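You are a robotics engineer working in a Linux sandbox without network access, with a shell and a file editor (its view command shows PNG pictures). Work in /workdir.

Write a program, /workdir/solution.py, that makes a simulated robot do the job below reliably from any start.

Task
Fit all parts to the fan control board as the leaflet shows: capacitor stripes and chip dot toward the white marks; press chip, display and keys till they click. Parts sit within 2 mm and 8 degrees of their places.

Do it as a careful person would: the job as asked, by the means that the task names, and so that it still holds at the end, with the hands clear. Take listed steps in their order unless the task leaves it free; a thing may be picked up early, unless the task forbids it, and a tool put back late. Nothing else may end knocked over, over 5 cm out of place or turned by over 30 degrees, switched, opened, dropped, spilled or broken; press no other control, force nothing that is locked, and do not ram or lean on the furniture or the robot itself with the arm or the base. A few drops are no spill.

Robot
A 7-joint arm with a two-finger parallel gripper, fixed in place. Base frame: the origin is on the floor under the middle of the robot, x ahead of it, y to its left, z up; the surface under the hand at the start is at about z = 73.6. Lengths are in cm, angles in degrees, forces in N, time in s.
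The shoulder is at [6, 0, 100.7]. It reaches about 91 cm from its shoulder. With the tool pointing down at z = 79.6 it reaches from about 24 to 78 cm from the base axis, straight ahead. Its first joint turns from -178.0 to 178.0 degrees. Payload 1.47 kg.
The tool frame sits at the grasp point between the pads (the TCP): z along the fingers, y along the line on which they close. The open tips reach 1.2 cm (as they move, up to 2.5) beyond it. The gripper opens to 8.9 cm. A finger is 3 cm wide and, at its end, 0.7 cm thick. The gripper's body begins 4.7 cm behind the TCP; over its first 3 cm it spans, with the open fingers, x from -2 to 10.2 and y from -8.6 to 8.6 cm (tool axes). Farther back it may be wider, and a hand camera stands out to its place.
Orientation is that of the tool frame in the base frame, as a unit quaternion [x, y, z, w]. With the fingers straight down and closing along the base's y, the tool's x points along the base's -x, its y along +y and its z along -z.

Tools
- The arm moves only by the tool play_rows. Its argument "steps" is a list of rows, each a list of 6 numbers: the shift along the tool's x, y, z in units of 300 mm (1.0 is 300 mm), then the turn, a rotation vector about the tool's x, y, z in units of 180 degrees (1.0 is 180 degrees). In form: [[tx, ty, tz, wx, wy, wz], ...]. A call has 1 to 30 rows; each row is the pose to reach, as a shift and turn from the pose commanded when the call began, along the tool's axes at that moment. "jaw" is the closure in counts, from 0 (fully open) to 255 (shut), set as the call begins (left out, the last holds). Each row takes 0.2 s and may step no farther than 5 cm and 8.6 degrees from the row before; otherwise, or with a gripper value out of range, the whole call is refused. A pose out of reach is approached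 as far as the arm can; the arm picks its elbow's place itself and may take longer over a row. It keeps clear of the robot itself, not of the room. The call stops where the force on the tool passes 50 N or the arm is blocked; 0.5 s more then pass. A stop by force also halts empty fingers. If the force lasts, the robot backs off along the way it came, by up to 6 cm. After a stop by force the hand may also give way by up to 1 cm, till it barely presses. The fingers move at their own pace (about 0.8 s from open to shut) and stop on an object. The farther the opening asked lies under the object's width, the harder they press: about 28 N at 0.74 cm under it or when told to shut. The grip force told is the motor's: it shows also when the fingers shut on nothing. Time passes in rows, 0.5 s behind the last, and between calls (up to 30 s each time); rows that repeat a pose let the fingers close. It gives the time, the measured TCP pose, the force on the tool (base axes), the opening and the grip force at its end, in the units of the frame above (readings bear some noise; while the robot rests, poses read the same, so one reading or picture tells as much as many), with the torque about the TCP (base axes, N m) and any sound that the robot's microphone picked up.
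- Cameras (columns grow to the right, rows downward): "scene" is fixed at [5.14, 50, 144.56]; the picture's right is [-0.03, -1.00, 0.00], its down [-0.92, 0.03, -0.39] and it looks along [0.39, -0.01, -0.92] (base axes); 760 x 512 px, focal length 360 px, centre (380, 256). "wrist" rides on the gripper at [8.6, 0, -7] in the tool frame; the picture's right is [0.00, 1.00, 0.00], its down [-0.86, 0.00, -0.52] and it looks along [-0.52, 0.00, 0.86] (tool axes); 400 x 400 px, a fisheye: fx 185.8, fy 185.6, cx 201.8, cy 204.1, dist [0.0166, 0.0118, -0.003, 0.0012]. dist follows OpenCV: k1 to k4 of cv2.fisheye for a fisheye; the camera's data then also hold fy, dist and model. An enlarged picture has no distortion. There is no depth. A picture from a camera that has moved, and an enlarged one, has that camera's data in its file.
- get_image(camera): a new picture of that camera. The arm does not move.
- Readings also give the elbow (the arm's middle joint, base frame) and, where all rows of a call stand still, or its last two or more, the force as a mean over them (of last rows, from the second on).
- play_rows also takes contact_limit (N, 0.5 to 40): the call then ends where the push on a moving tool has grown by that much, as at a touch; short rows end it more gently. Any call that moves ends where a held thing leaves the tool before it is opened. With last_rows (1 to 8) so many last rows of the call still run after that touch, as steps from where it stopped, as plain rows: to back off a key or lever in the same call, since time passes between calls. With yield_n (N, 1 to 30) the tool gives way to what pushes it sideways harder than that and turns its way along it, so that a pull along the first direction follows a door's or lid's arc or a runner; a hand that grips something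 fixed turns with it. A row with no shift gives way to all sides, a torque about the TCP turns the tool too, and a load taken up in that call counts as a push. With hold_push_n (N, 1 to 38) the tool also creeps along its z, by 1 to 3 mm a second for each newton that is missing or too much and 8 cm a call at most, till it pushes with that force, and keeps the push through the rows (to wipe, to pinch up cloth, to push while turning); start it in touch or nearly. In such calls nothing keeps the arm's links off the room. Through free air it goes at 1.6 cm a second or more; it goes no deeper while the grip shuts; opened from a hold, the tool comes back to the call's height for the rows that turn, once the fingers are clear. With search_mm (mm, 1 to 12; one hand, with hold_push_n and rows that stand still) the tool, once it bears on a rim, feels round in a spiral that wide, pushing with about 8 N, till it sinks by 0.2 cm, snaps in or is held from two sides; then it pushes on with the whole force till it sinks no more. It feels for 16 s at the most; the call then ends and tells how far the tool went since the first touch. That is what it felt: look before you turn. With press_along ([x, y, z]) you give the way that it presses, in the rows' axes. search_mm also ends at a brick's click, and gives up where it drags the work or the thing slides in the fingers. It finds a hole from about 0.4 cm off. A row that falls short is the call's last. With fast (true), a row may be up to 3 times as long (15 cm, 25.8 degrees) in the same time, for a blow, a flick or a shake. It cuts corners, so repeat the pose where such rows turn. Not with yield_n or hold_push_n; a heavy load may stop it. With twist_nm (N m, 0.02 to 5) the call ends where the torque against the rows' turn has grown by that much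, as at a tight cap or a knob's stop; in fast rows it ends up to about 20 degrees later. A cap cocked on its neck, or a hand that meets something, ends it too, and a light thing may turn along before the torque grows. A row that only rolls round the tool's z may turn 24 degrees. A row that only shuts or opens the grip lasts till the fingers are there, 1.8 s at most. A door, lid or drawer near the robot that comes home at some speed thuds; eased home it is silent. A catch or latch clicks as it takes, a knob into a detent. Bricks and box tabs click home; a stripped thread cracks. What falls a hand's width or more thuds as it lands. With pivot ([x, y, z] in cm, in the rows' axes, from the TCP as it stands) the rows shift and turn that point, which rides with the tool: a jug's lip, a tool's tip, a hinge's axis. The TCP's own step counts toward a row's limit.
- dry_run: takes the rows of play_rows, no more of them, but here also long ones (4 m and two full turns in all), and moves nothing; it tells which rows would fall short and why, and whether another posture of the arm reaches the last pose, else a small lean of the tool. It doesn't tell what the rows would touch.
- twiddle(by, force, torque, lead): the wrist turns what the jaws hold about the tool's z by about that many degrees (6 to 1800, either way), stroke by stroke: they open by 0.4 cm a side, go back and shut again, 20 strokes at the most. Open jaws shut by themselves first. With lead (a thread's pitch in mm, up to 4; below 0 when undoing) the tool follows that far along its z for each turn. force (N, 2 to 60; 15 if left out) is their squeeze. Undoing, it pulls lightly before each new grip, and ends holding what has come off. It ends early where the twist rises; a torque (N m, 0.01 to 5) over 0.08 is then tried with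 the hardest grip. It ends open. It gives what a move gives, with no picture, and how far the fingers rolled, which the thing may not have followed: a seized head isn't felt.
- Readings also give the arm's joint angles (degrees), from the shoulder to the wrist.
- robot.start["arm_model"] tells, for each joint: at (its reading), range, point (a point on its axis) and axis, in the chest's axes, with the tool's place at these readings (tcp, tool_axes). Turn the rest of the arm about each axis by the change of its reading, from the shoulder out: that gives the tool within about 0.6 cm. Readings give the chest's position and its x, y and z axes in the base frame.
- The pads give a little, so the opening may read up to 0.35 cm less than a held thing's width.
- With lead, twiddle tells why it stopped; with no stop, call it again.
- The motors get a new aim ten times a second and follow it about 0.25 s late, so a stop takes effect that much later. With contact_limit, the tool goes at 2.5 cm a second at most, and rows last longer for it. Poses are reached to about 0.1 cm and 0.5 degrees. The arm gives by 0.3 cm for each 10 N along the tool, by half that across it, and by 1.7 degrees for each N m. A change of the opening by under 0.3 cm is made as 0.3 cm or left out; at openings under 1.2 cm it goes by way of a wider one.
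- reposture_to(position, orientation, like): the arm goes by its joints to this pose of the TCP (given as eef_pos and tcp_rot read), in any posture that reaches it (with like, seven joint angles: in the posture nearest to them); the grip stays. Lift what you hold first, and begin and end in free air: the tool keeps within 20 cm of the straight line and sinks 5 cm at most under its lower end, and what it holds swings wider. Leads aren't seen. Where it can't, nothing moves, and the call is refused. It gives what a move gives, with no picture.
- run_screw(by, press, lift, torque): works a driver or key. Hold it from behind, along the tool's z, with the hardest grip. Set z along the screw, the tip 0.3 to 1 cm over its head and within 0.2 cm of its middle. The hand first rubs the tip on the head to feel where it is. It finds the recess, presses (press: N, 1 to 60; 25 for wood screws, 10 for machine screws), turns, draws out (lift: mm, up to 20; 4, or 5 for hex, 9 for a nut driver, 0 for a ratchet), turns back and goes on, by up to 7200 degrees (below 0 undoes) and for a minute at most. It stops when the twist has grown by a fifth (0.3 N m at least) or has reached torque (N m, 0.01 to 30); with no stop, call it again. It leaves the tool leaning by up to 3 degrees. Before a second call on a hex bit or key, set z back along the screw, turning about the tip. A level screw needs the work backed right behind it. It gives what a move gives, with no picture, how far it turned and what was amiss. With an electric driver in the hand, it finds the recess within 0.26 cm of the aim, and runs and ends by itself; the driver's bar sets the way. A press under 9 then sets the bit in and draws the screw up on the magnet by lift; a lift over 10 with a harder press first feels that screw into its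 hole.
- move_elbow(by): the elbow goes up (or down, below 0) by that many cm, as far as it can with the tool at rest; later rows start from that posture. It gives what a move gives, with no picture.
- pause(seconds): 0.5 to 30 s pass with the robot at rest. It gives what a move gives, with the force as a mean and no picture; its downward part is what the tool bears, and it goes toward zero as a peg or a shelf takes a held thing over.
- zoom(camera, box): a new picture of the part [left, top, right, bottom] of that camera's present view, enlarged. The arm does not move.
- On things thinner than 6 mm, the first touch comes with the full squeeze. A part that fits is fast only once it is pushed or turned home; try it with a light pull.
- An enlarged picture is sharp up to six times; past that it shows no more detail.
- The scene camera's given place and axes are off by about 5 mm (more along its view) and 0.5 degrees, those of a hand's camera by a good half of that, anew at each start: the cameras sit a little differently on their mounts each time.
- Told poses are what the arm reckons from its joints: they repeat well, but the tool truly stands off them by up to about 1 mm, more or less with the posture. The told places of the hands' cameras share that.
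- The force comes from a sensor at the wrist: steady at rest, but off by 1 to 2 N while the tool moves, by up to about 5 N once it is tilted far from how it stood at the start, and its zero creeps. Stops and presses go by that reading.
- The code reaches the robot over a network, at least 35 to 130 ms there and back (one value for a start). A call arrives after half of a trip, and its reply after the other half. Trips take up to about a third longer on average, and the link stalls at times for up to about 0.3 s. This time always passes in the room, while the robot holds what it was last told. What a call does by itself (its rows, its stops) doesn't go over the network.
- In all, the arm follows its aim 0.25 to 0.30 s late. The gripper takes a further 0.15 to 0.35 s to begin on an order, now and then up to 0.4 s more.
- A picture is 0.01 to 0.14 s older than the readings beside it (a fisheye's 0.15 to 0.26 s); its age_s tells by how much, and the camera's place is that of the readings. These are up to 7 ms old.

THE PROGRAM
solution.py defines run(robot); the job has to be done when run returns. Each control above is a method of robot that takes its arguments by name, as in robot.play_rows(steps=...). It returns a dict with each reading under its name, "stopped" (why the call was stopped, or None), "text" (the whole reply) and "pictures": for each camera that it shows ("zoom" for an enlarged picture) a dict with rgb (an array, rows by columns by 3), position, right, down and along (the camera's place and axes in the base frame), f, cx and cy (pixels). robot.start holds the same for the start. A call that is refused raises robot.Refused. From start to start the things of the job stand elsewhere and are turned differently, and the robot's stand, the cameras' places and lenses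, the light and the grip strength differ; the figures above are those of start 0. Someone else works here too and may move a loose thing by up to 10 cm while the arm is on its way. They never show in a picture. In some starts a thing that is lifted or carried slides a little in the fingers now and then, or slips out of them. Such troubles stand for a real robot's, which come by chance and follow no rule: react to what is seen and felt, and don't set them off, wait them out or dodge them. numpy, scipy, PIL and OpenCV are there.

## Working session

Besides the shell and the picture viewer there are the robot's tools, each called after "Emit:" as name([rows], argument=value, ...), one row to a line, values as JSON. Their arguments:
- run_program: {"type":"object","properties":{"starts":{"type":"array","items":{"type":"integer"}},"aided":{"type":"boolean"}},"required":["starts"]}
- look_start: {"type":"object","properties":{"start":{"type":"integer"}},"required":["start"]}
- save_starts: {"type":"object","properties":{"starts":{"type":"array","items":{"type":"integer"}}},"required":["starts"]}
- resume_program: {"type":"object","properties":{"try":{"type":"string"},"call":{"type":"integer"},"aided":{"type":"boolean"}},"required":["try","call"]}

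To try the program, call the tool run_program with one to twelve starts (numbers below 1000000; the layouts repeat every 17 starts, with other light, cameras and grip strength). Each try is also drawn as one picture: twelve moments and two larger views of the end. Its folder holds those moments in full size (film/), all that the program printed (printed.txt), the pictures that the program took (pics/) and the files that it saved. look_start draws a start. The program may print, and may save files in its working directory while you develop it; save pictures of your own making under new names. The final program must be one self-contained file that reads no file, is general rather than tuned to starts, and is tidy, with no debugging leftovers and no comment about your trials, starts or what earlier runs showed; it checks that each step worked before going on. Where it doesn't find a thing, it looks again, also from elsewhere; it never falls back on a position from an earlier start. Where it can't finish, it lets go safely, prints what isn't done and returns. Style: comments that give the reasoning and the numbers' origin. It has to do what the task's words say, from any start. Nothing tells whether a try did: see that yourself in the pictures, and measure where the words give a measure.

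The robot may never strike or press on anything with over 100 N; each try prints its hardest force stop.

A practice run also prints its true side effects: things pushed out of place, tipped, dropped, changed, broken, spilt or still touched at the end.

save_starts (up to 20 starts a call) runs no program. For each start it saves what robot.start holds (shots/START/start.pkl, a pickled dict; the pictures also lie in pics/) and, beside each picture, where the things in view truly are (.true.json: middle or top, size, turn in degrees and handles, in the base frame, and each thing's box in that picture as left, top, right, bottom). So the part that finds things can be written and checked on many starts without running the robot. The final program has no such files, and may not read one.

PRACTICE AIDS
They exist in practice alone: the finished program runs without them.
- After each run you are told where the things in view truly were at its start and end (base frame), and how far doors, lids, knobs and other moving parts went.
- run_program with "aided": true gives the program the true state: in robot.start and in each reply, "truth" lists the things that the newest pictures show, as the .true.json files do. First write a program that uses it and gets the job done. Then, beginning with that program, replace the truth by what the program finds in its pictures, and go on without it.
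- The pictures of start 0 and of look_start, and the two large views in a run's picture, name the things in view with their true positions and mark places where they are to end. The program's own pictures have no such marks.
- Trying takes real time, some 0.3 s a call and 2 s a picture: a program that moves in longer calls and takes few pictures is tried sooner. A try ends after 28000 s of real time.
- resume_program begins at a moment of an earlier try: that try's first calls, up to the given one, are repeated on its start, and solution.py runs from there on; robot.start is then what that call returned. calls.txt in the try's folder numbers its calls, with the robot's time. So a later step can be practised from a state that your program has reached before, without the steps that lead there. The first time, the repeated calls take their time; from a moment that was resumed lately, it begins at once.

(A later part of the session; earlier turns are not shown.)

Emit:
run_program(starts=[12,10,13], aided=true)

```text
start 12: the program ran to its end; ended at 53 s after 42 calls; force stops 0; side effects: none; picture: runs/023_start12/film.png
truly, at the start (base frame, cm): fan control board middle [52.6, 8.4, 76.2], turned -96.0 degrees; round buzzer middle [56.6, 43.3, 75.9], turned 112.0 degrees; terminal strip middle [45.9, 39.7, 76.1], turned -87.0 degrees; blue relay middle [51.3, 39.9, 76.1], turned -87.0 degrees; blue relay middle [51.6, 34.7, 76.1], turned -87.0 degrees; blue relay middle [51.9, 29.4, 76.1], turned -87.0 degrees; small purple capacitor middle [54.2, -17.7, 76.3], turned 93.0 degrees; small purple capacitor middle [54.5, -23.0, 76.3], turned -87.0 degrees; tall brown capacitor middle [54.9, -30.6, 75.0], turned -28.0 degrees; tall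 brown capacitor middle [54.0, -12.4, 76.6], turned 93.0 degrees; yellow filter capacitor middle [57.3, 29.0, 76.4], turned 25.0 degrees; copper choke middle [51.6, 48.0, 75.0], turned 86.0 degrees; finned board cooler middle [70.8, -21.1, 75.0], turned -28.0 degrees; grey motor capacitor middle [45.9, -32.1, 74.9], turned 148.0 degrees; small transformer middle [64.0, 39.5, 75.8], turned -152.0 degrees; long chip middle [46.5, 29.1, 75.6], turned -87.0 degrees
truly, at the end (base frame, cm): fan control board middle [52.6, 8.4, 76.2], turned -96.0 degrees; round buzzer middle [56.6, 43.3, 75.9], turned 112.0 degrees; terminal strip middle [45.9, 39.7, 76.1], turned -87.0 degrees; blue relay middle [51.3, 39.9, 76.1], turned -87.0 degrees; blue relay middle [51.6, 34.7, 76.1], turned -87.0 degrees; blue relay middle [51.9, 29.4, 76.1], turned -87.0 degrees; small purple capacitor middle [54.2, -17.7, 76.3], turned 93.0 degrees; small purple capacitor middle [54.5, -23.0, 76.3], turned -87.0 degrees; tall brown capacitor middle [54.9, -30.6, 75.0], turned -28.0 degrees; tall brown capacitor middle [54.0, -12.4, 76.6], turned 93.0 degrees; yellow filter capacitor middle [57.3, 29.0, 76.4], turned 25.0 degrees; copper choke middle [51.6, 48.0, 75.0], turned 86.0 degrees; finned board cooler middle [70.8, -21.1, 75.0], turned -28.0 degrees; grey motor capacitor middle [45.9, -32.1, 74.9], turned 148.0 degrees; small transformer middle [64.0, 39.5, 75.8], turned -152.0 degrees; long chip middle [46.5, 29.1, 75.6], turned -87.0 degrees
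CRASH

start 10: the program ran to its end; ended at 55 s after 42 calls; force stops 0; side effects: none; picture: runs/023_start10/film.png
truly, at the start (base frame, cm): fan control board middle [37.2, 45.8, 75.9], turned -46.0 degrees; round buzzer middle [1.5, 71.4, 74.7], turned -166.0 degrees; terminal strip middle [12.2, 65.9, 75.8], turned -45.0 degrees; blue relay middle [16.0, 69.7, 75.9], turned -45.0 degrees; blue relay middle [19.7, 65.9, 75.9], turned -45.0 degrees; blue relay middle [23.4, 62.1, 75.9], turned -45.0 degrees; small purple capacitor middle [55.2, 30.0, 76.1], turned -79.0 degrees; small purple capacitor middle [60.3, 24.8, 76.1], turned -45.0 degrees; tall brown capacitor middle [38.9, 26.2, 74.7], turned -96.0 degrees; tall brown capacitor middle [52.8, 32.4, 76.4], turned 135.0 degrees; yellow filter capacitor middle [24.4, 81.3, 74.5], turned 50.0 degrees; copper choke middle [14.6, 76.8, 74.7], turned -174.0 degrees; finned board cooler middle [63.1, 11.9, 74.7], turned 121.0 degrees; grey motor capacitor middle [44.4, 13.6, 74.6], turned -149.0 degrees; small transformer middle [8.4, 52.5, 75.6], turned -125.0 degrees; long chip middle [19.6, 58.3, 75.4], turned -45.0 degrees
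truly, at the end (base frame, cm): fan control board middle [37.2, 45.8, 75.9], turned -46.0 degrees; round buzzer middle [1.5, 71.4, 74.7], turned -166.0 degrees; terminal strip middle [12.2, 65.9, 75.8], turned -45.0 degrees; blue relay middle [16.0, 69.7, 75.9], turned -45.0 degrees; blue relay middle [19.7, 65.9, 75.9], turned -45.0 degrees; blue relay middle [23.4, 62.1, 75.9], turned -45.0 degrees; small purple capacitor middle [55.2, 30.0, 76.1], turned -79.0 degrees; small purple capacitor middle [60.3, 24.8, 76.1], turned -45.0 degrees; tall brown capacitor middle [38.9, 26.2, 74.7], turned -96.0 degrees; tall brown capacitor middle [52.8, 32.4, 76.4], turned 135.0 degrees; yellow filter capacitor middle [24.4, 81.3, 74.5], turned 50.0 degrees; copper choke middle [14.6, 76.8, 74.7], turned -174.0 degrees; finned board cooler middle [63.1, 11.9, 74.7], turned 121.0 degrees; grey motor capacitor middle [44.4, 13.6, 74.6], turned -149.0 degrees; small transformer middle [8.4, 52.5, 75.6], turned -125.0 degrees; long chip middle [19.6, 58.3, 75.4], turned -45.0 degrees
CRASH

start 13: the program ran to its end; ended at 50 s after 42 calls; force stops 0; side effects: none; picture: runs/023_start13/film.png
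truly, at the start (base frame, cm): fan control board middle [47.1, 2.3, 76.9], turned -104.0 degrees; round buzzer middle [38.4, 42.8, 75.6], turned -99.0 degrees; terminal strip middle [42.5, 34.5, 76.8], turned -92.0 degrees; blue relay middle [47.9, 34.3, 76.8], turned -92.0 degrees; blue relay middle [47.8, 29.0, 76.8], turned -92.0 degrees; blue relay middle [47.6, 23.7, 76.8], turned -92.0 degrees; small purple capacitor middle [46.1, -21.5, 77.0], turned -58.0 degrees; small purple capacitor middle [45.9, -28.7, 77.0], turned -92.0 degrees; tall brown capacitor middle [39.0, -33.4, 75.7], turned -3.0 degrees; tall brown capacitor middle [46.2, -18.1, 77.3], turned 88.0 degrees; yellow filter capacitor middle [60.3, 34.5, 75.4], turned -74.0 degrees; copper choke middle [43.0, 42.4, 75.6], turned 86.0 degrees; finned board cooler middle [51.2, -35.8, 75.7], turned -30.0 degrees; grey motor capacitor middle [31.6, -2.9, 75.6], turned -19.0 degrees; small transformer middle [55.3, 43.1, 76.5], turned -16.0 degrees; long chip middle [42.2, 23.9, 76.3], turned -92.0 degrees
truly, at the end (base frame, cm): fan control board middle [47.1, 2.3, 76.9], turned -104.0 degrees; round buzzer middle [38.4, 42.8, 75.6], turned -99.0 degrees; terminal strip middle [42.5, 34.5, 76.8], turned -92.0 degrees; blue relay middle [47.9, 34.3, 76.8], turned -92.0 degrees; blue relay middle [47.8, 29.0, 76.8], turned -92.0 degrees; blue relay middle [47.6, 23.7, 76.8], turned -92.0 degrees; small purple capacitor middle [46.1, -21.5, 77.0], turned -58.0 degrees; small purple capacitor middle [45.9, -28.7, 77.0], turned -92.0 degrees; tall brown capacitor middle [39.0, -33.4, 75.7], turned -3.0 degrees; tall brown capacitor middle [46.2, -18.1, 77.3], turned 88.0 degrees; yellow filter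 capacitor middle [60.3, 34.5, 75.4], turned -74.0 degrees; copper choke middle [43.0, 42.4, 75.6], turned 86.0 degrees; finned board cooler middle [51.2, -35.8, 75.7], turned -30.0 degrees; grey motor capacitor middle [31.6, -2.9, 75.6], turned -19.0 degrees; small transformer middle [55.3, 43.1, 76.5], turned -16.0 degrees; long chip middle [42.2, 23.9, 76.3], turned -92.0 degrees
CRASH
```

```bash
cd /workdir; ls runs | tail; tail -30 runs/023_start12/log.txt; cat dev/x2.py; cat dev/hook.py
```

```text
021_start12
021_start14
021_start18
021_start4
022_start10
022_start12
022_start13
023_start10
023_start12
023_start13
[14 16s/21 v5]   board True [0.36 0.03 0.  ] 0.11
[17 20s/25 v6]   board True [-0.01 -0.04 -0.  ] 0.02
[42 52s/64 v16] camera [-0.33  0.03  0.44] [-0.02  0.31 -0.02] board [52.55  8.39 77.39] -95.69 holes [18, 5, 19, 12, 16, 6, 18, 11, 20, 6] miss [0.01 0.01 0.02 0.02 0.03 0.05 0.02 0.03 0.03 0.02]
[42 52s/64 v16] Traceback (most recent call last):
  File "solution.py", line 2739, in run
    try: _run(Spy(robot))
         ~~~~^^^^^^^^^^^^
  File "solution.py", line 2644, in run
    left = Fitter(Lookout(arm, Eyes(arm))).work()
  File "solution.py", line 2700, in _w
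    left=_work(s); lost=[]
  File "solution.py", line 2631, in work
    self.advance(shape, place, elsewhere=troubles in (2, 5))
    ~~~~~~~~~~~~^^^^^^^^^^^^^^^^^^^^^^^^^^^^^^^^^^^^^^^^^^^^
  File "solution.py", line 2689, in g
    if pre: pre(*a,**k)
            ~~~^^^^^^^^
TypeError: _survey.<locals>.stop() got an unexpected keyword argument 'elsewhere'

[42 52s/64 v16] end
def _survey(s):
    T=s.arm.robot.start['truth']; w=s.world
    C=[('buzz',18.2,67.1),('purple',55.2,30.0),('buzz',23.6,76.8),('buzz',56.6,43.3),('purple',46.1,-21.5)]
    t=[t for c in C for t in T if c[0] in t['name'] and norm(np.array(t['centre'][:2])-c[1:3])<2.5 and t['tilt']<20][0]
    near=[u for u in T if u['name'] in TN and norm(np.subtract(u['centre'],t['centre']))<5]
    w.patches=[w.patch_around(np.array(u['centre']),1.0) for u in near]
    shape=TN[t['name']]; seat=[e for e in SEATS if e[0] is shape][0]; SEATS.remove(seat); SEATS.insert(0,seat)
    def stop(f,sh,place,e):
        if place!=seat[1]: s.review(); raise StopIteration
    trace(Fitter,'advance',stop)
Lookout.survey=_survey
def _m(r,a,*x,**k):
    if sys._getframe(2).f_code.co_name=='pry': log('   pry',a.force-a.zero,a.tip[2],a.grip_force)
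trace(Arm,'move',None,_m)
# ---- dev hook
import builtins, pickle, time, traceback, sys
np.set_printoptions(precision=2,suppress=True,linewidth=200)
_t0=time.time(); _S=dict(clock=0,n=0,calls=0,truth={},tag='')
def log(*a):
    with open('log.txt','a') as f: builtins.print(f"[{_S['calls']} {_S['clock']:.0f}s/{time.time()-_t0:.0f} v{_S['n']}]",*[round(float(x),2) if isinstance(x,(float,np.floating)) else x for x in a],file=f)
def print(*a): log('PRINT',*a); builtins.print(*a)
class Spy:
    def __init__(s,r): s._r=r; s.start=r.start; s.Refused=r.Refused
    def __getattr__(s,k):
        f=getattr(s._r,k)
        def g(**kw):
            try: r=f(**kw)
            except s.Refused as e: log('REFUSED',k,e,np.array(kw.get('like',[])),np.array(kw.get('position',[]))); raise
            _S['calls']+=1
            _S['clock']=r.get('clock',_S['clock'])
            if r.get('truth'): _S['truth']=r['truth']
            if k=='reposture_to' and np.abs(np.array(r['joint angles'])-kw['like']).max()>12: log('POSTURE',np.array(kw['like']),r['joint angles'])
            if r.get('heard') or (r.get('stopped') and 'as much as was asked' not in r['stopped']): log('   ',k,'heard',r.get('heard'),'stopped',r.get('stopped'))
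            return r
        return g
_zoom=Eyes.zoom
def _z(self,c):
    v=_zoom(self,c); p={k:x for k,x in v.lens.items() if k!='rgb'}; fr=sys._getframe(1)
    while fr.f_code.co_name in('z','look','<listcomp>','<genexpr>'): fr=fr.f_back
    p.update(png=cv2.imencode('.png',v.lens['rgb'])[1].tobytes(),T=self.arm.tool,width=self.arm.width,q=self.arm.joints,error=self.error,gains=self.gains.copy(),truth=_S['truth'],tag=_S['tag'])
    pickle.dump(p,open(f"{_S['n']:03d}_{fr.f_code.co_name}.pkl",'wb')); v.n=_S['n']; _S['v']=v; _S['n']+=1; return v
Eyes.zoom=_z
def dump_world(w,name,**more):
    pickle.dump(dict(pads=w.pads,board=w.board,leaflet=w.leaflet,table=w.table,clutter=[tuple(s) for s in w.clutter],fitted=[(s.name,X) for s,X in w.fitted.values()],things=[(t.score,t.shape.name,t.pose,t.roll_known) for t in w.things],patches=[(p.cells,p.strength) for p in w.patches],**more),open(name+'.pk','wb'))
TN={'round buzzer':BUZZER,'terminal strip':TERMINAL,'blue relay':RELAY,'small purple capacitor':PURPLE,'tall brown capacitor':BROWN,'copper choke':CHOKE,'yellow filter capacitor':YELLOW,'grey motor capacitor':GREY,'finned board cooler':COOLER,'small transformer':TRANSFORMER,'long chip':CHIP,'two-digit display':DISPLAY,'cream key cap':WHITE_KEY,'red key cap':RED_KEY}
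def truth(shape,X,F=None):
    """true centre less the centre at F (or X); tilt; yaw less F's"""
    F=X if F is None else F; m=UP*(shape.height+shape.foot)/2; T=[t for t in _S['truth'] if TN.get(t['name']) is shape]
    if not T: return 'T-'
    t=min(T,key=lambda t:norm(apply(X,m)-t['centre']))
    return f"T{t['centre']-apply(F,m)} tilt {t.get('tilt')}/{angle_between(F[:3,2],UP):.0f} yaw {wrap(t.get('yaw',0)-heading(F[:3,0])):.0f}"
def trace(cls,name,pre=None,post=None):
    f=getattr(cls,name)
    def g(*a,**k):
        if pre: pre(*a,**k)
        r=f(*a,**k)
        if post: post(r,*a,**k)
        return r
    setattr(cls,name,g)
def _fit(s,shape,place,e):
    if _S.get('place')!=place: log('=====',shape.name,place)
    _S['place']=place; dump_world(s.world,f"w{_S['calls']:04d}",error=s.eyes.error,gains=s.eyes.gains)
trace(Fitter,'advance',_fit)
_work=Fitter.work
def _w(s):
    left=_work(s); lost=[]
    while left and s.world and s.lookout.calibrated and len(lost)<2:
        print('GIVEUP',left[0][0].name); lost.append(left[0]); SEATS.remove(left[0]); s.prepare=lambda:True; s.picks=[]; left=_work(s)
    return left+lost
Fitter.work=_w
trace(Handler,'draw_out',None,lambda r,s:log('  draw',r,s.arm.bearing))
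_sr=stands_right
def stands_right(shape,X,views,o):
    r=_sr(shape,X,views,o)
    if _S['rate']<.3 or not r: log('  review',shape.name,r,_S['rate'])
    return r
def _plan(r,s):
    g,X=r; t=s.thing; tool=t.pose@g.tool; dump_world(s.world,f"p{_S['calls']:04d}",thing=(t.shape.name,t.pose))
    log(f"  plan r{norm((t.centre-SHOULDER)[:2]):.0f} t{angle_between(t.pose[:3,2],UP):.0f} ->",'seat' if X is None else f"t{angle_between(X[:3,2],UP):.0f} {X[:3,3]}",f"c{g.cost:.1f} w{g.width:.1f} lean{angle_between(tool[:3,2],-UP):.0f}/{angle_between(((pose() if X is None else X)@g.tool)[:3,2],-UP):.0f} tip{apply(g.tool,UP*tip_reach(g.width)).round(1)} y{g.tool[:3,1]}")
trace(Planner,'plan',None,_plan); trace(Planner,'lever',None,_plan); trace(Planner,'haul',lambda s:log('  haul'))
def _c0(s,t): _S['X0']=t.pose
def _c1(r,s,t): log('  confirm',t.centre-apply(_S['X0'],t.shape.middle),'rate',_S['rate'],truth(t.shape,t.pose))
trace(Handler,'confirm',_c0,_c1)
_rate=rate
def rate(*a): _S['rate']=_rate(*a); return _S['rate']
def _l0(s,*a,**k): _S['G0']=s.grip.tool
def _l1(r,s,*a,**k):
    sh=s.shape; X0=s.arm.tool@inv(_S['G0']); X=s.load_pose; A=sliding_axes(s.arm.tool)
    pickle.dump(dict(shape=sh.name,X0=X0,X=X,view=_S['n']-1,a=a,k=k),open(f"h{_S['n']-1:03d}.pk",'wb'))
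    log('  load',(apply(X,sh.middle)-apply(X0,sh.middle))@A,(rotvec(X@inv(X0))@A).round(),'w',s.arm.width,s.arm.grip_force,'sup',edge_support(sh,X,[_S['v']],None),truth(sh,X))
trace(Handler,'look_at_load',_l0,_l1)
def _t0_(s,*a,**k): _S['B0']=s.world.board.copy()
def _t1(r,s,spot=(0,0,0),*a,**k): log('  board',bool(r),apply(s.world.board,spot)-apply(_S['B0'],spot),rotvec(s.world.board@inv(_S['B0']))[2])
trace(Lookout,'track_board',_t0_,_t1); trace(Lookout,'locate_board',_t0_,_t1)
def _sv(r,s,*a): log('survey',len(s.world.patches),'patches',len(s.world.things),'things'); dump_world(s.world,f"s{_S['calls']:04d}")
trace(Lookout,'survey',None,_sv)
_identify=identify
def identify(views,cells,floors,others,shapes):
    m=_identify(views,cells,floors,others,shapes)
    pickle.dump(dict(views=[v.n for v in views],cells=cells,floors=floors,others=others.__dict__,m=(m.score,m.shape and m.shape.name,m.pose,m.way_is_clear)),open(f"i{views[0].n:03d}_{len(views)}_{len(cells)}.pk",'wb'))
    log(' id',[v.n for v in views],cells.mean(0),m.score,*((m.shape.name,m.way_is_clear,truth(m.shape,m.pose)) if m.shape else ()))
    return m
_run=run
def run(robot):
    try: _run(Spy(robot))
    except Exception: log(traceback.format_exc()); builtins.print('CRASH')
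    log('end')
_adj=adjust_camera
def adjust_camera(s,b):
    e,B=_adj(s,b)
    log('camera',e[:3,3],rotvec(e),'board',B[:3,3],heading(B[:3,0]),'holes',[len(x[1]) for x in s],'miss',np.array([np.median(norm(to_pixels(v.lens,apply(inv(v.camera@e)@B,h))-p,axis=1))/v.scale(B[:3,3]) for v,p,h in s if len(p)]))
    return e,B
```

```bash
cd /workdir; sed -i 's/def stop(f,sh,place,e):/def stop(f,sh,place,**k):/' dev/x2.py; sed -i 's/def _fit(s,shape,place,e):/def _fit(s,shape,place,**k):/' dev/hook.py; wc -l src/*; cat src/85_handler.py src/90_fitter.py
```

```text
    15 src/00_head.py
   145 src/10_geometry.py
   149 src/20_models.py
   140 src/22_parts.py
   115 src/25_hand.py
   141 src/30_view.py
    79 src/40_fit.py
   205 src/45_identify.py
   175 src/50_arm.py
    42 src/55_eyes.py
   113 src/60_furniture.py
    89 src/62_board.py
   107 src/64_patches.py
   106 src/70_world.py
   279 src/80_lookout.py
   314 src/82_grips.py
   182 src/85_handler.py
   250 src/90_fitter.py
  2646 total


# ---------------------------------------------------------------------------
# Picking up and setting down
# ---------------------------------------------------------------------------

SQUEEZE = 0.75  # the opening is asked this far under the part's width, for the full grip


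def sliding_axes(tool):
    """Level along the pads, across them, and upward along them."""
    y = tool[:3, 1]
    z = unit(UP - y * y[2])
    return np.c_[np.cross(y, z), y, z]


def above(tool, height):
    """The tool drawn up along its pads, so that the fingers keep clear of the part between them."""
    return pose(sliding_axes(tool)[:, 2] * height) @ tool


def fit_held(shape, X, views, axes, forced):
    """The pose of a part between the pads, from a picture and the pose that it had before.

    One picture tells little of distance and tilt, so each change has to be paid for with
    edges that it explains. A carried part may sink a little; only a forced one turns much.
    """
    middle = apply(X, shape.middle)
    poses = [refine(shape, X, views, [0.1, 0.1, 0.003, 0.1, 0.1, 0.5],
                    rot(swing(UP, middle - views[0].eye)))]
    poses += [refine(shape, pose(axes[:, 2] * z) @ X, views, [0.03, 0.05, 0.15, 0.3, 1, 0.3], axes)
              for z in (0, -0.25, -0.5)]
    poses += [refine(shape, pose(middle + axes @ [x, 0, z], rot(axes[:, 1] * turn)) @ pose(-middle) @ X,
                     views, [0.15, 0.03, 0.15, 0.5, 8, 0.5], axes, reach=0.15)
              for x, z, turn in product((-0.3, 0, 0.3), (-0.3, 0, 0.3), (-15, 0, 15))]
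    marks = [edge_marks(shape, Y, views) for Y in poses]
    most = max(1, *(lengths.sum() for _, lengths in marks))
    merits = [(support - 0.3) @ lengths / most - 0.03 * (Y is not poses[0])
              - np.abs((apply(Y, shape.middle) - middle) @ axes) @ [0.25, 0, 0.07]
              - norm(rotvec(Y @ inv(X))) / (400 if forced else 130)
              for Y, (support, lengths) in zip(poses, marks)]
    return poses[np.argmax(merits)]


class Handler:
    """Takes a part, keeps track of how it sits in the fingers, and lets it go."""

    def __init__(self, lookout):
        self.lookout, self.arm, self.eyes = lookout, lookout.arm, lookout.eyes
        self.shape = self.grip = None  # of the held part
        self.picks = []                # the tool's poses each time that this part was picked up

    @property
    def world(self):
        return self.lookout.world

    @property
    def load_pose(self):
        return self.arm.tool @ inv(self.grip.tool)

    def opening(self, tool, width, bodies):
        """The widest of a few openings for which the fingers have room to spare."""
        needed = min(CLEARANCE, finger_gap(bodies, tool, width + 2 * PLAY)) - 0.05
        plays = [p for p in (0.8, 0.55) if all(finger_gap(bodies, tool, width + 2 * q) > needed
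                                               for q in (0.6, p + 0.2))]
        return width + 2 * max(plays, default=PLAY)

    def lower(self, tool, pace=2.5):
        if not self.arm.move(tool, pace=pace, contact_limit=6):
            raise Trouble(f"stopped on the way down ({self.arm.stopped})")

    def confirm(self, thing):
        """Checks that a part still lies in front of the fingers, and corrects its place."""
        shape, others = thing.shape, self.world.bodies()
        views = [self.eyes.look(thing.centre, shape.radius + 1)]
        X = refine(shape, thing.pose, views, [0.15, 0.15, 0.01, 0.01, 0.01, 3], others=others)
        if rate(shape, X, views, others) < 0.8 * LIKELY and edge_support(shape, X, views, others) < SURE:
            raise Trouble("it is not where it was seen")
        thing.pose = X

    def grasp(self, thing, grip):
        arm, bodies = self.arm, self.world.bodies()
        opening = self.opening(thing.pose @ grip.tool, grip.width, bodies)
        self.picks.append(thing.pose @ grip.tool)
        arm.set_width(opening)
        self.lookout.go(above(self.picks[-1], HOVER))
        self.confirm(thing)
        tool = self.picks[-1] = thing.pose @ grip.tool
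        arm.zero = arm.force
        self.lower(above(tool, 2.5))
        self.lower(above(tool, 0.4))
        arm.move(tool, pace=0.15, contact_limit=3)
        arm.set_width(grip.width - SQUEEZE)
        if abs(arm.width - grip.width) > 0.4:
            arm.set_width(opening)
            raise Trouble("the fingers missed it")
        self.shape, self.grip = thing.shape, grip._replace(width=arm.width)
        # The fingers centre the part; along the pads it stays where it lay.
        offset = apply(inv(tool), arm.tool[:3, 3]) * [1, 0, 1]
        self.note_load(arm.tool @ pose(-offset) @ inv(grip.tool))

    def draw_out(self):
        """Lifts the held part's pins out of the foam; tells whether they came.

        Beside a slit they stick, and the pad (2.4 N, half that by its edge) would come along.
        """
        arm = self.arm
        for height in (0.7, 1.4):
            arm.shift(0.7 * UP, pace=0.3)
            arm.settle()
            if arm.bearing < -0.8:
                arm.shift(-height * UP, pace=0.3, contact_limit=4)
                self.let_go()
                return False
        return True

    def pry(self):
        """Tips the hand over the corners of its fingers, which hold the pad down with 5 N."""
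        arm = self.arm
        side = -np.sign(inv(self.grip.tool)[0, 3])
        for angle in [0] + [side * LEVER_TURN / 8] * 8:
            arm.move(pose(GIVE * (arm.force - arm.zero - 5 * UP)) @ tipped(arm.tool, arm.width, angle))
        arm.ease()
        if not self.draw_out():
            raise Trouble("it sticks in the foam")

    def lift(self, forced=False):
        arm = self.arm
        arm.shift(UP, pace=0.3, rest=0)
        arm.shift(UP * (self.picks[-1][2, 3] + HOVER - arm.tool[2, 3]))
        self.look_at_load(forced)

    def note_load(self, X):
        self.grip = self.grip._replace(tool=inv(X) @ self.arm.tool)
        self.arm.load = apply(inv(self.grip.tool), self.shape.shell(0.6))

    def note_empty(self):
        self.shape, self.arm.load = None, np.zeros((0, 3))

    def holding(self):
        """Empty fingers go on shutting, and their force dies away."""
        self.arm.settle()
        if self.shape and self.arm.grip_force < 3:
            self.note_empty()
            self.lookout.expect_at(self.arm.tip)
        return self.shape is not None

    def look_at_load(self, forced=False):
        """Measures how the held part sits; it may have slid or turned between the pads."""
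        if not self.holding():
            raise Trouble("it slipped out of the fingers")
        shape, X = self.shape, self.load_pose
        views = [self.eyes.look(apply(X, shape.middle), shape.radius + 1)]
        self.note_load(fit_held(shape, X, views, sliding_axes(self.arm.tool), forced))

    def let_go(self):
        """Opens as far as there is room and draws the fingers out."""
        arm = self.arm
        self.lookout.expect_at(apply(self.load_pose, self.shape.middle))
        self.note_empty()
        arm.set_width(self.opening(arm.tool, arm.width, self.world.bodies()))
        arm.shift(sliding_axes(arm.tool)[:, 2] * HOVER, pace=1.5)

    def release_at(self, tool):
        """Lowers the held part toward a tool pose till it touches, and lets it go."""
        if self.arm.move(raised(tool, 0.7), contact_limit=4):
            self.arm.touch(-2.7 * UP, 2.5)
        self.let_go()

    def set_down(self, X):
        self.lookout.go(raised(X @ self.grip.tool, HOVER))
        self.look_at_load()
        self.release_at(X @ self.grip.tool)

    def put_back(self):
        """Returns the held part to where it came from; failing that, to what lies below."""
        try:
            self.lookout.go(raised(self.picks[-1], HOVER))
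            self.release_at(self.picks[-1])
        except Trouble:
            self.arm.shift(-40 * UP, contact_limit=3)
            self.let_go()


# ---------------------------------------------------------------------------
# Fitting. The board slides at 3 N, so a part is never rubbed over it to find its holes:
# it is borne down lightly, and lifted again if it does not sink.
# ---------------------------------------------------------------------------

def aims(shape):
    """Small shifts and turns with which to try a part in its seat, likeliest first.

    A hole takes a pin from 0.1 cm off. Only a round part's roll can be several degrees out.
    """
    shifts = [0 * UP, *0.14 * ring(np.arange(0, 360, 60)), *0.26 * ring(np.arange(30, 360, 60))]
    rolls = (0, 10, -10, 20, -20) if shape.round and shape.pins else (0,)
    pairs = sorted(product(shifts, rolls), key=lambda aim: np.hypot(norm(aim[0]), aim[1] / 150))
    return [pose(shift) @ spin(roll) for shift, roll in pairs[:13]]


class Fitter(Handler):
    """Seats are poses in the board's frame, so they follow the board when it is found anew."""

    def best_seat(self, place):
        """Of the poses in which the held part fits its place, the easiest for the arm."""
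        seats = [pose(place) @ spin(roll) for roll in range(0, 360, self.shape.period or 30)]
        bodies = self.world.bodies()
        efforts = [effort(self.over(seat, 0.15), self.grip.width, bodies, 0) for seat in seats]
        if np.isinf(min(efforts)):
            raise Trouble("held like this, it cannot reach its seat")
        return seats[np.argmin(efforts)]

    def over(self, seat, height):
        """The tool's pose that holds the part at a height over a seat."""
        return raised(self.world.board @ seat @ self.grip.tool, height)

    def offset(self, seat, X):
        return apply(inv(self.world.board @ seat), X[:3, 3])

    def approach(self, place):
        """Brings the held part close over its place, wherever the board now stands; gives the seat."""
        for last in (False, True):
            seat = self.best_seat(place)
            self.lookout.go(self.over(seat, HOVER))
            self.look_at_load()
            if self.lookout.track_board(place, [(self.load_pose, self.shape.hull)]) or last:
                break
            self.lookout.locate_board()
        self.lower(self.over(seat, 1.6))
        self.look_at_load()
        self.best_seat(place)  # it may have slid on the way
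        self.arm.zero = self.arm.force
        self.lower(self.over(seat, 0.9))
        return seat

    def tap(self, seat, height):
        """Bears the held part lightly down toward a height over a seat; gives the height reached."""
        self.arm.move(self.over(seat, height + 0.7), pace=0.4)
        self.arm.move(self.over(seat, height), pace=0.15)
        log('   tap', self.offset(seat, self.load_pose), self.arm.force - self.arm.zero)
        return self.offset(seat, self.load_pose)[2]

    def enter(self, seat):
        """Feels the held part into its holes; tells whether it sank."""
        arm, shape = self.arm, self.shape

        def sunk():
            return rim - self.offset(seat, self.load_pose)[2]

        # A first touch beside the holes tells how high the part stands when it is not in.
        across = unit(arm.tool[:3, 1] * [1, 1, 0]) @ self.world.board[:3, :3]
        rim = self.tap(pose(0.33 * across) @ seat, 0.1 if shape.pins else 0.03)
        if shape.pins and rim < 0.2:
            arm.ease(0.7)
            rim = self.tap(pose(-0.33 * across) @ seat, 0.1)
            if rim < 0.2:
                raise Trouble("its pins are not underneath")
        rim = max(rim, 0.3)
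        # Pins go in by 0.5 cm, and what has to click goes 0.25 cm before that.
        enough = 0.26 if shape.pins else 0.15
        for aim in aims(shape):
            arm.ease(0.4)
            if arm.bearing < -1.5:  # the holes hold it fast, and the board would come along
                arm.shift(-0.4 * UP)
                return True
            self.tap(seat @ aim, rim - 0.42)
            # A relay's pins are tight from the start. Others are only helped once they are part
            # way in: pushed while on the surface, a part turns between the pads.
            if sunk() < enough and (shape is RELAY or sunk() > 0.42 * enough):
                arm.push(26 if arm.tool[2, 2] < -0.93 and not shape.round else 12,
                         lambda: sunk() > enough + 0.03 or arm.clicked)
                log('   pushed', self.offset(seat, self.load_pose), arm.force - arm.zero)
                self.look_at_load(forced=True)
                if angle_between(self.load_pose[:3, 2], UP) > 6:
                    break
            if sunk() >= enough or arm.clicked:
                arm.ease()
                log('   eased', self.offset(seat, self.load_pose), arm.force - arm.zero)
                return True
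        arm.ease(0.4)
        return False

    def insert(self, place):
        """Leaves the held part standing in its holes; gives its seat."""
        self.arm.clicked = False
        for _ in range(2):
            seat = self.approach(place)
            if self.enter(seat):
                self.let_go()
                return seat
            self.arm.shift(HOVER * UP)
        raise Trouble("it does not go into its holes")

    def pressing_tool(self, top):
        """A free tool pose with the shut finger tips on a point; upright if the arm allows."""
        bodies = self.world.bodies()
        for lean in (0, 12, -12, 25, -25):
            tools = [pose(top, leaning(azimuth_of(top) + yaw) @ turns(0, lean))
                     @ pose([0, -0.6 * np.sign(lean), -tip_reach(0)]) for yaw in range(0, 360, 30)]
            efforts = [effort(T, -2 * PLAY, bodies) - min(finger_gap(bodies, T, 0), 0.6) for T in tools]
            if min(efforts) < np.inf:
                return tools[np.argmin(efforts)]
        raise Trouble("the fingers cannot get at its top")

    def check_seat(self, shape, seat):
        """The camera has to show the part standing in its seat."""
        X, others = self.world.board @ seat, self.world.bodies()
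        views = [self.eyes.look(apply(X, shape.middle), shape.radius + 1)]
        Y = refine(shape, X, views, [0.1, 0.1, 0.3, 3, 3, 3], others=others, reach=0.15)
        log('   seat', self.offset(seat, Y), shape.misfit(X, Y), rate(shape, Y, views, others), truth(shape, Y, X))
        dump_world(self.world, f'e{views[0].n:03d}', shape=shape.name, seat=seat)
        if rate(shape, Y, views, others) < SEATED or shape.misfit(X, Y) > 8:
            raise Trouble("it does not stand in its seat")

    def press(self, shape, seat):
        """Presses a part home with the shut fingers, and checks the height of its top."""
        arm, world = self.arm, self.world
        tool = inv(world.board) @ self.pressing_tool(apply(world.board @ seat, UP * shape.height))
        self.lookout.go(raised(world.board @ tool, HOVER))
        self.lookout.track_board(seat[:3, 3], [(world.board @ seat, shape.hull)])
        self.check_seat(shape, seat)
        tool = world.board @ tool

        def proud():
            return arm.tool[2, 3] - tool[2, 3]

        arm.set_width(0)
        self.lower(raised(tool, 1.6))
        self.lower(raised(tool, 0.6))
        arm.zero = arm.force
        arm.touch(-0.8 * UP)
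        log('   top', arm.tool[:3, 3] - tool[:3, 3])
        # Push fits take up to 35 N; the robot stops by itself at 50.
        arm.push(40, lambda: proud() < -0.3 or (
            arm.clicked and arm.bearing > 8 if shape in CLICKING else proud() < 0.08 and arm.bearing > 22))
        height = proud()
        log('   pressed', arm.tool[:3, 3] - tool[:3, 3], arm.force - arm.zero, arm.clicked)
        arm.ease(0.1)
        arm.shift(HOVER * UP)
        if abs(height) > (0.1 if shape in CLICKING and not arm.clicked else 0.2):
            raise Trouble(f"after pressing, its top is {height:+.2f} cm off")

    def stands_in(self, thing, place):
        """The seat in which a part that was taken for loose already stands, if any."""
        shape = thing.shape
        for roll in range(0, 360, shape.period or 360):
            seat = pose(place) @ spin(roll)
            fits = shape.misfit(self.world.board @ seat, thing.pose) < 10 or not thing.roll_known
            if fits and np.abs(self.offset(seat, thing.pose)).max() < 0.25:
                return seat
        return None

    def advance(self, shape, place, elsewhere):
        """Takes a part of this shape one move nearer to its place, or home.

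        elsewhere: it is only moved to an open spot, where it can be seen and gripped anew.
        """
        world, thing = self.world, self.lookout.find(shape)
        # Whatever happens from here on, the part has to be looked for anew.
        world.things.remove(thing)
        self.lookout.expect_at(thing.centre)
        if shape is DISPLAY:
            # It reads the same either way up, and is taken to lie upright for the worker.
            thing.pose = same_way(thing.pose, world.board if world.on_board(thing) else world.table)
        seat = self.stands_in(thing, place)
        if seat is None:
            planner = Planner(world, thing, place, self.picks)
            grip, rest = planner.haul() if elsewhere else planner.plan()
            self.grasp(thing, grip)
            stuck = world.foam_under(thing) is not None and not self.draw_out()
            if stuck:
                grip, rest = planner.lever()
                self.grasp(thing, grip)
                self.pry()
            self.lift(forced=stuck)
            if rest is not None:
                self.set_down(rest)
                return
            seat = self.insert(place)
        self.press(shape, seat)
        world.fitted[place], world.patches, self.picks = (shape, seat), [], []

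    def recover(self):
        """Gets the hand clear and empty. After a trouble on the board, that is checked over."""
        arm, world = self.arm, self.world
        at_board = (np.abs(apply(inv(world.board), arm.tip)) < [*BOARD.half, 10]).all()
        if arm.tip[2] < world.board[2, 3] + HOVER - 1:
            arm.shift(HOVER * UP)
        if self.holding():
            self.put_back()
        if at_board:
            with suppress(Trouble):
                self.lookout.review()

    def prepare(self):
        for _ in range(3):
            try:
                self.lookout.find_furniture()
                self.lookout.calibrate()
                self.lookout.survey()
                return True
            except Trouble as trouble:
                print(f"Looking around: {trouble}")
        return False

    def work(self):
        """Follows the leaflet as far as it can; gives the seats that stay open."""
        if not self.prepare():
            return SEATS
        world, moves, troubles = self.world, Counter(), 0
        while world.open_seats():
            shape, place = world.open_seats()[0]
            moves[place] += 1
            if moves[place] > 18 or troubles > 6:
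                break
            try:
                self.advance(shape, place, elsewhere=troubles in (2, 5))
                troubles = 0
                if not world.open_seats():
                    self.lookout.review()
            except Trouble as trouble:
                print(f"{shape.name}: {trouble}")
                troubles += 4 if isinstance(trouble, NotFound) else 1
                self.recover()
        return world.open_seats()


def run(robot):
    arm = Arm(robot)
    left = Fitter(Lookout(arm, Eyes(arm))).work()
    print("Not fitted: " + ", ".join(shape.name for shape, _ in left) if left
          else "All parts are fitted.")
```

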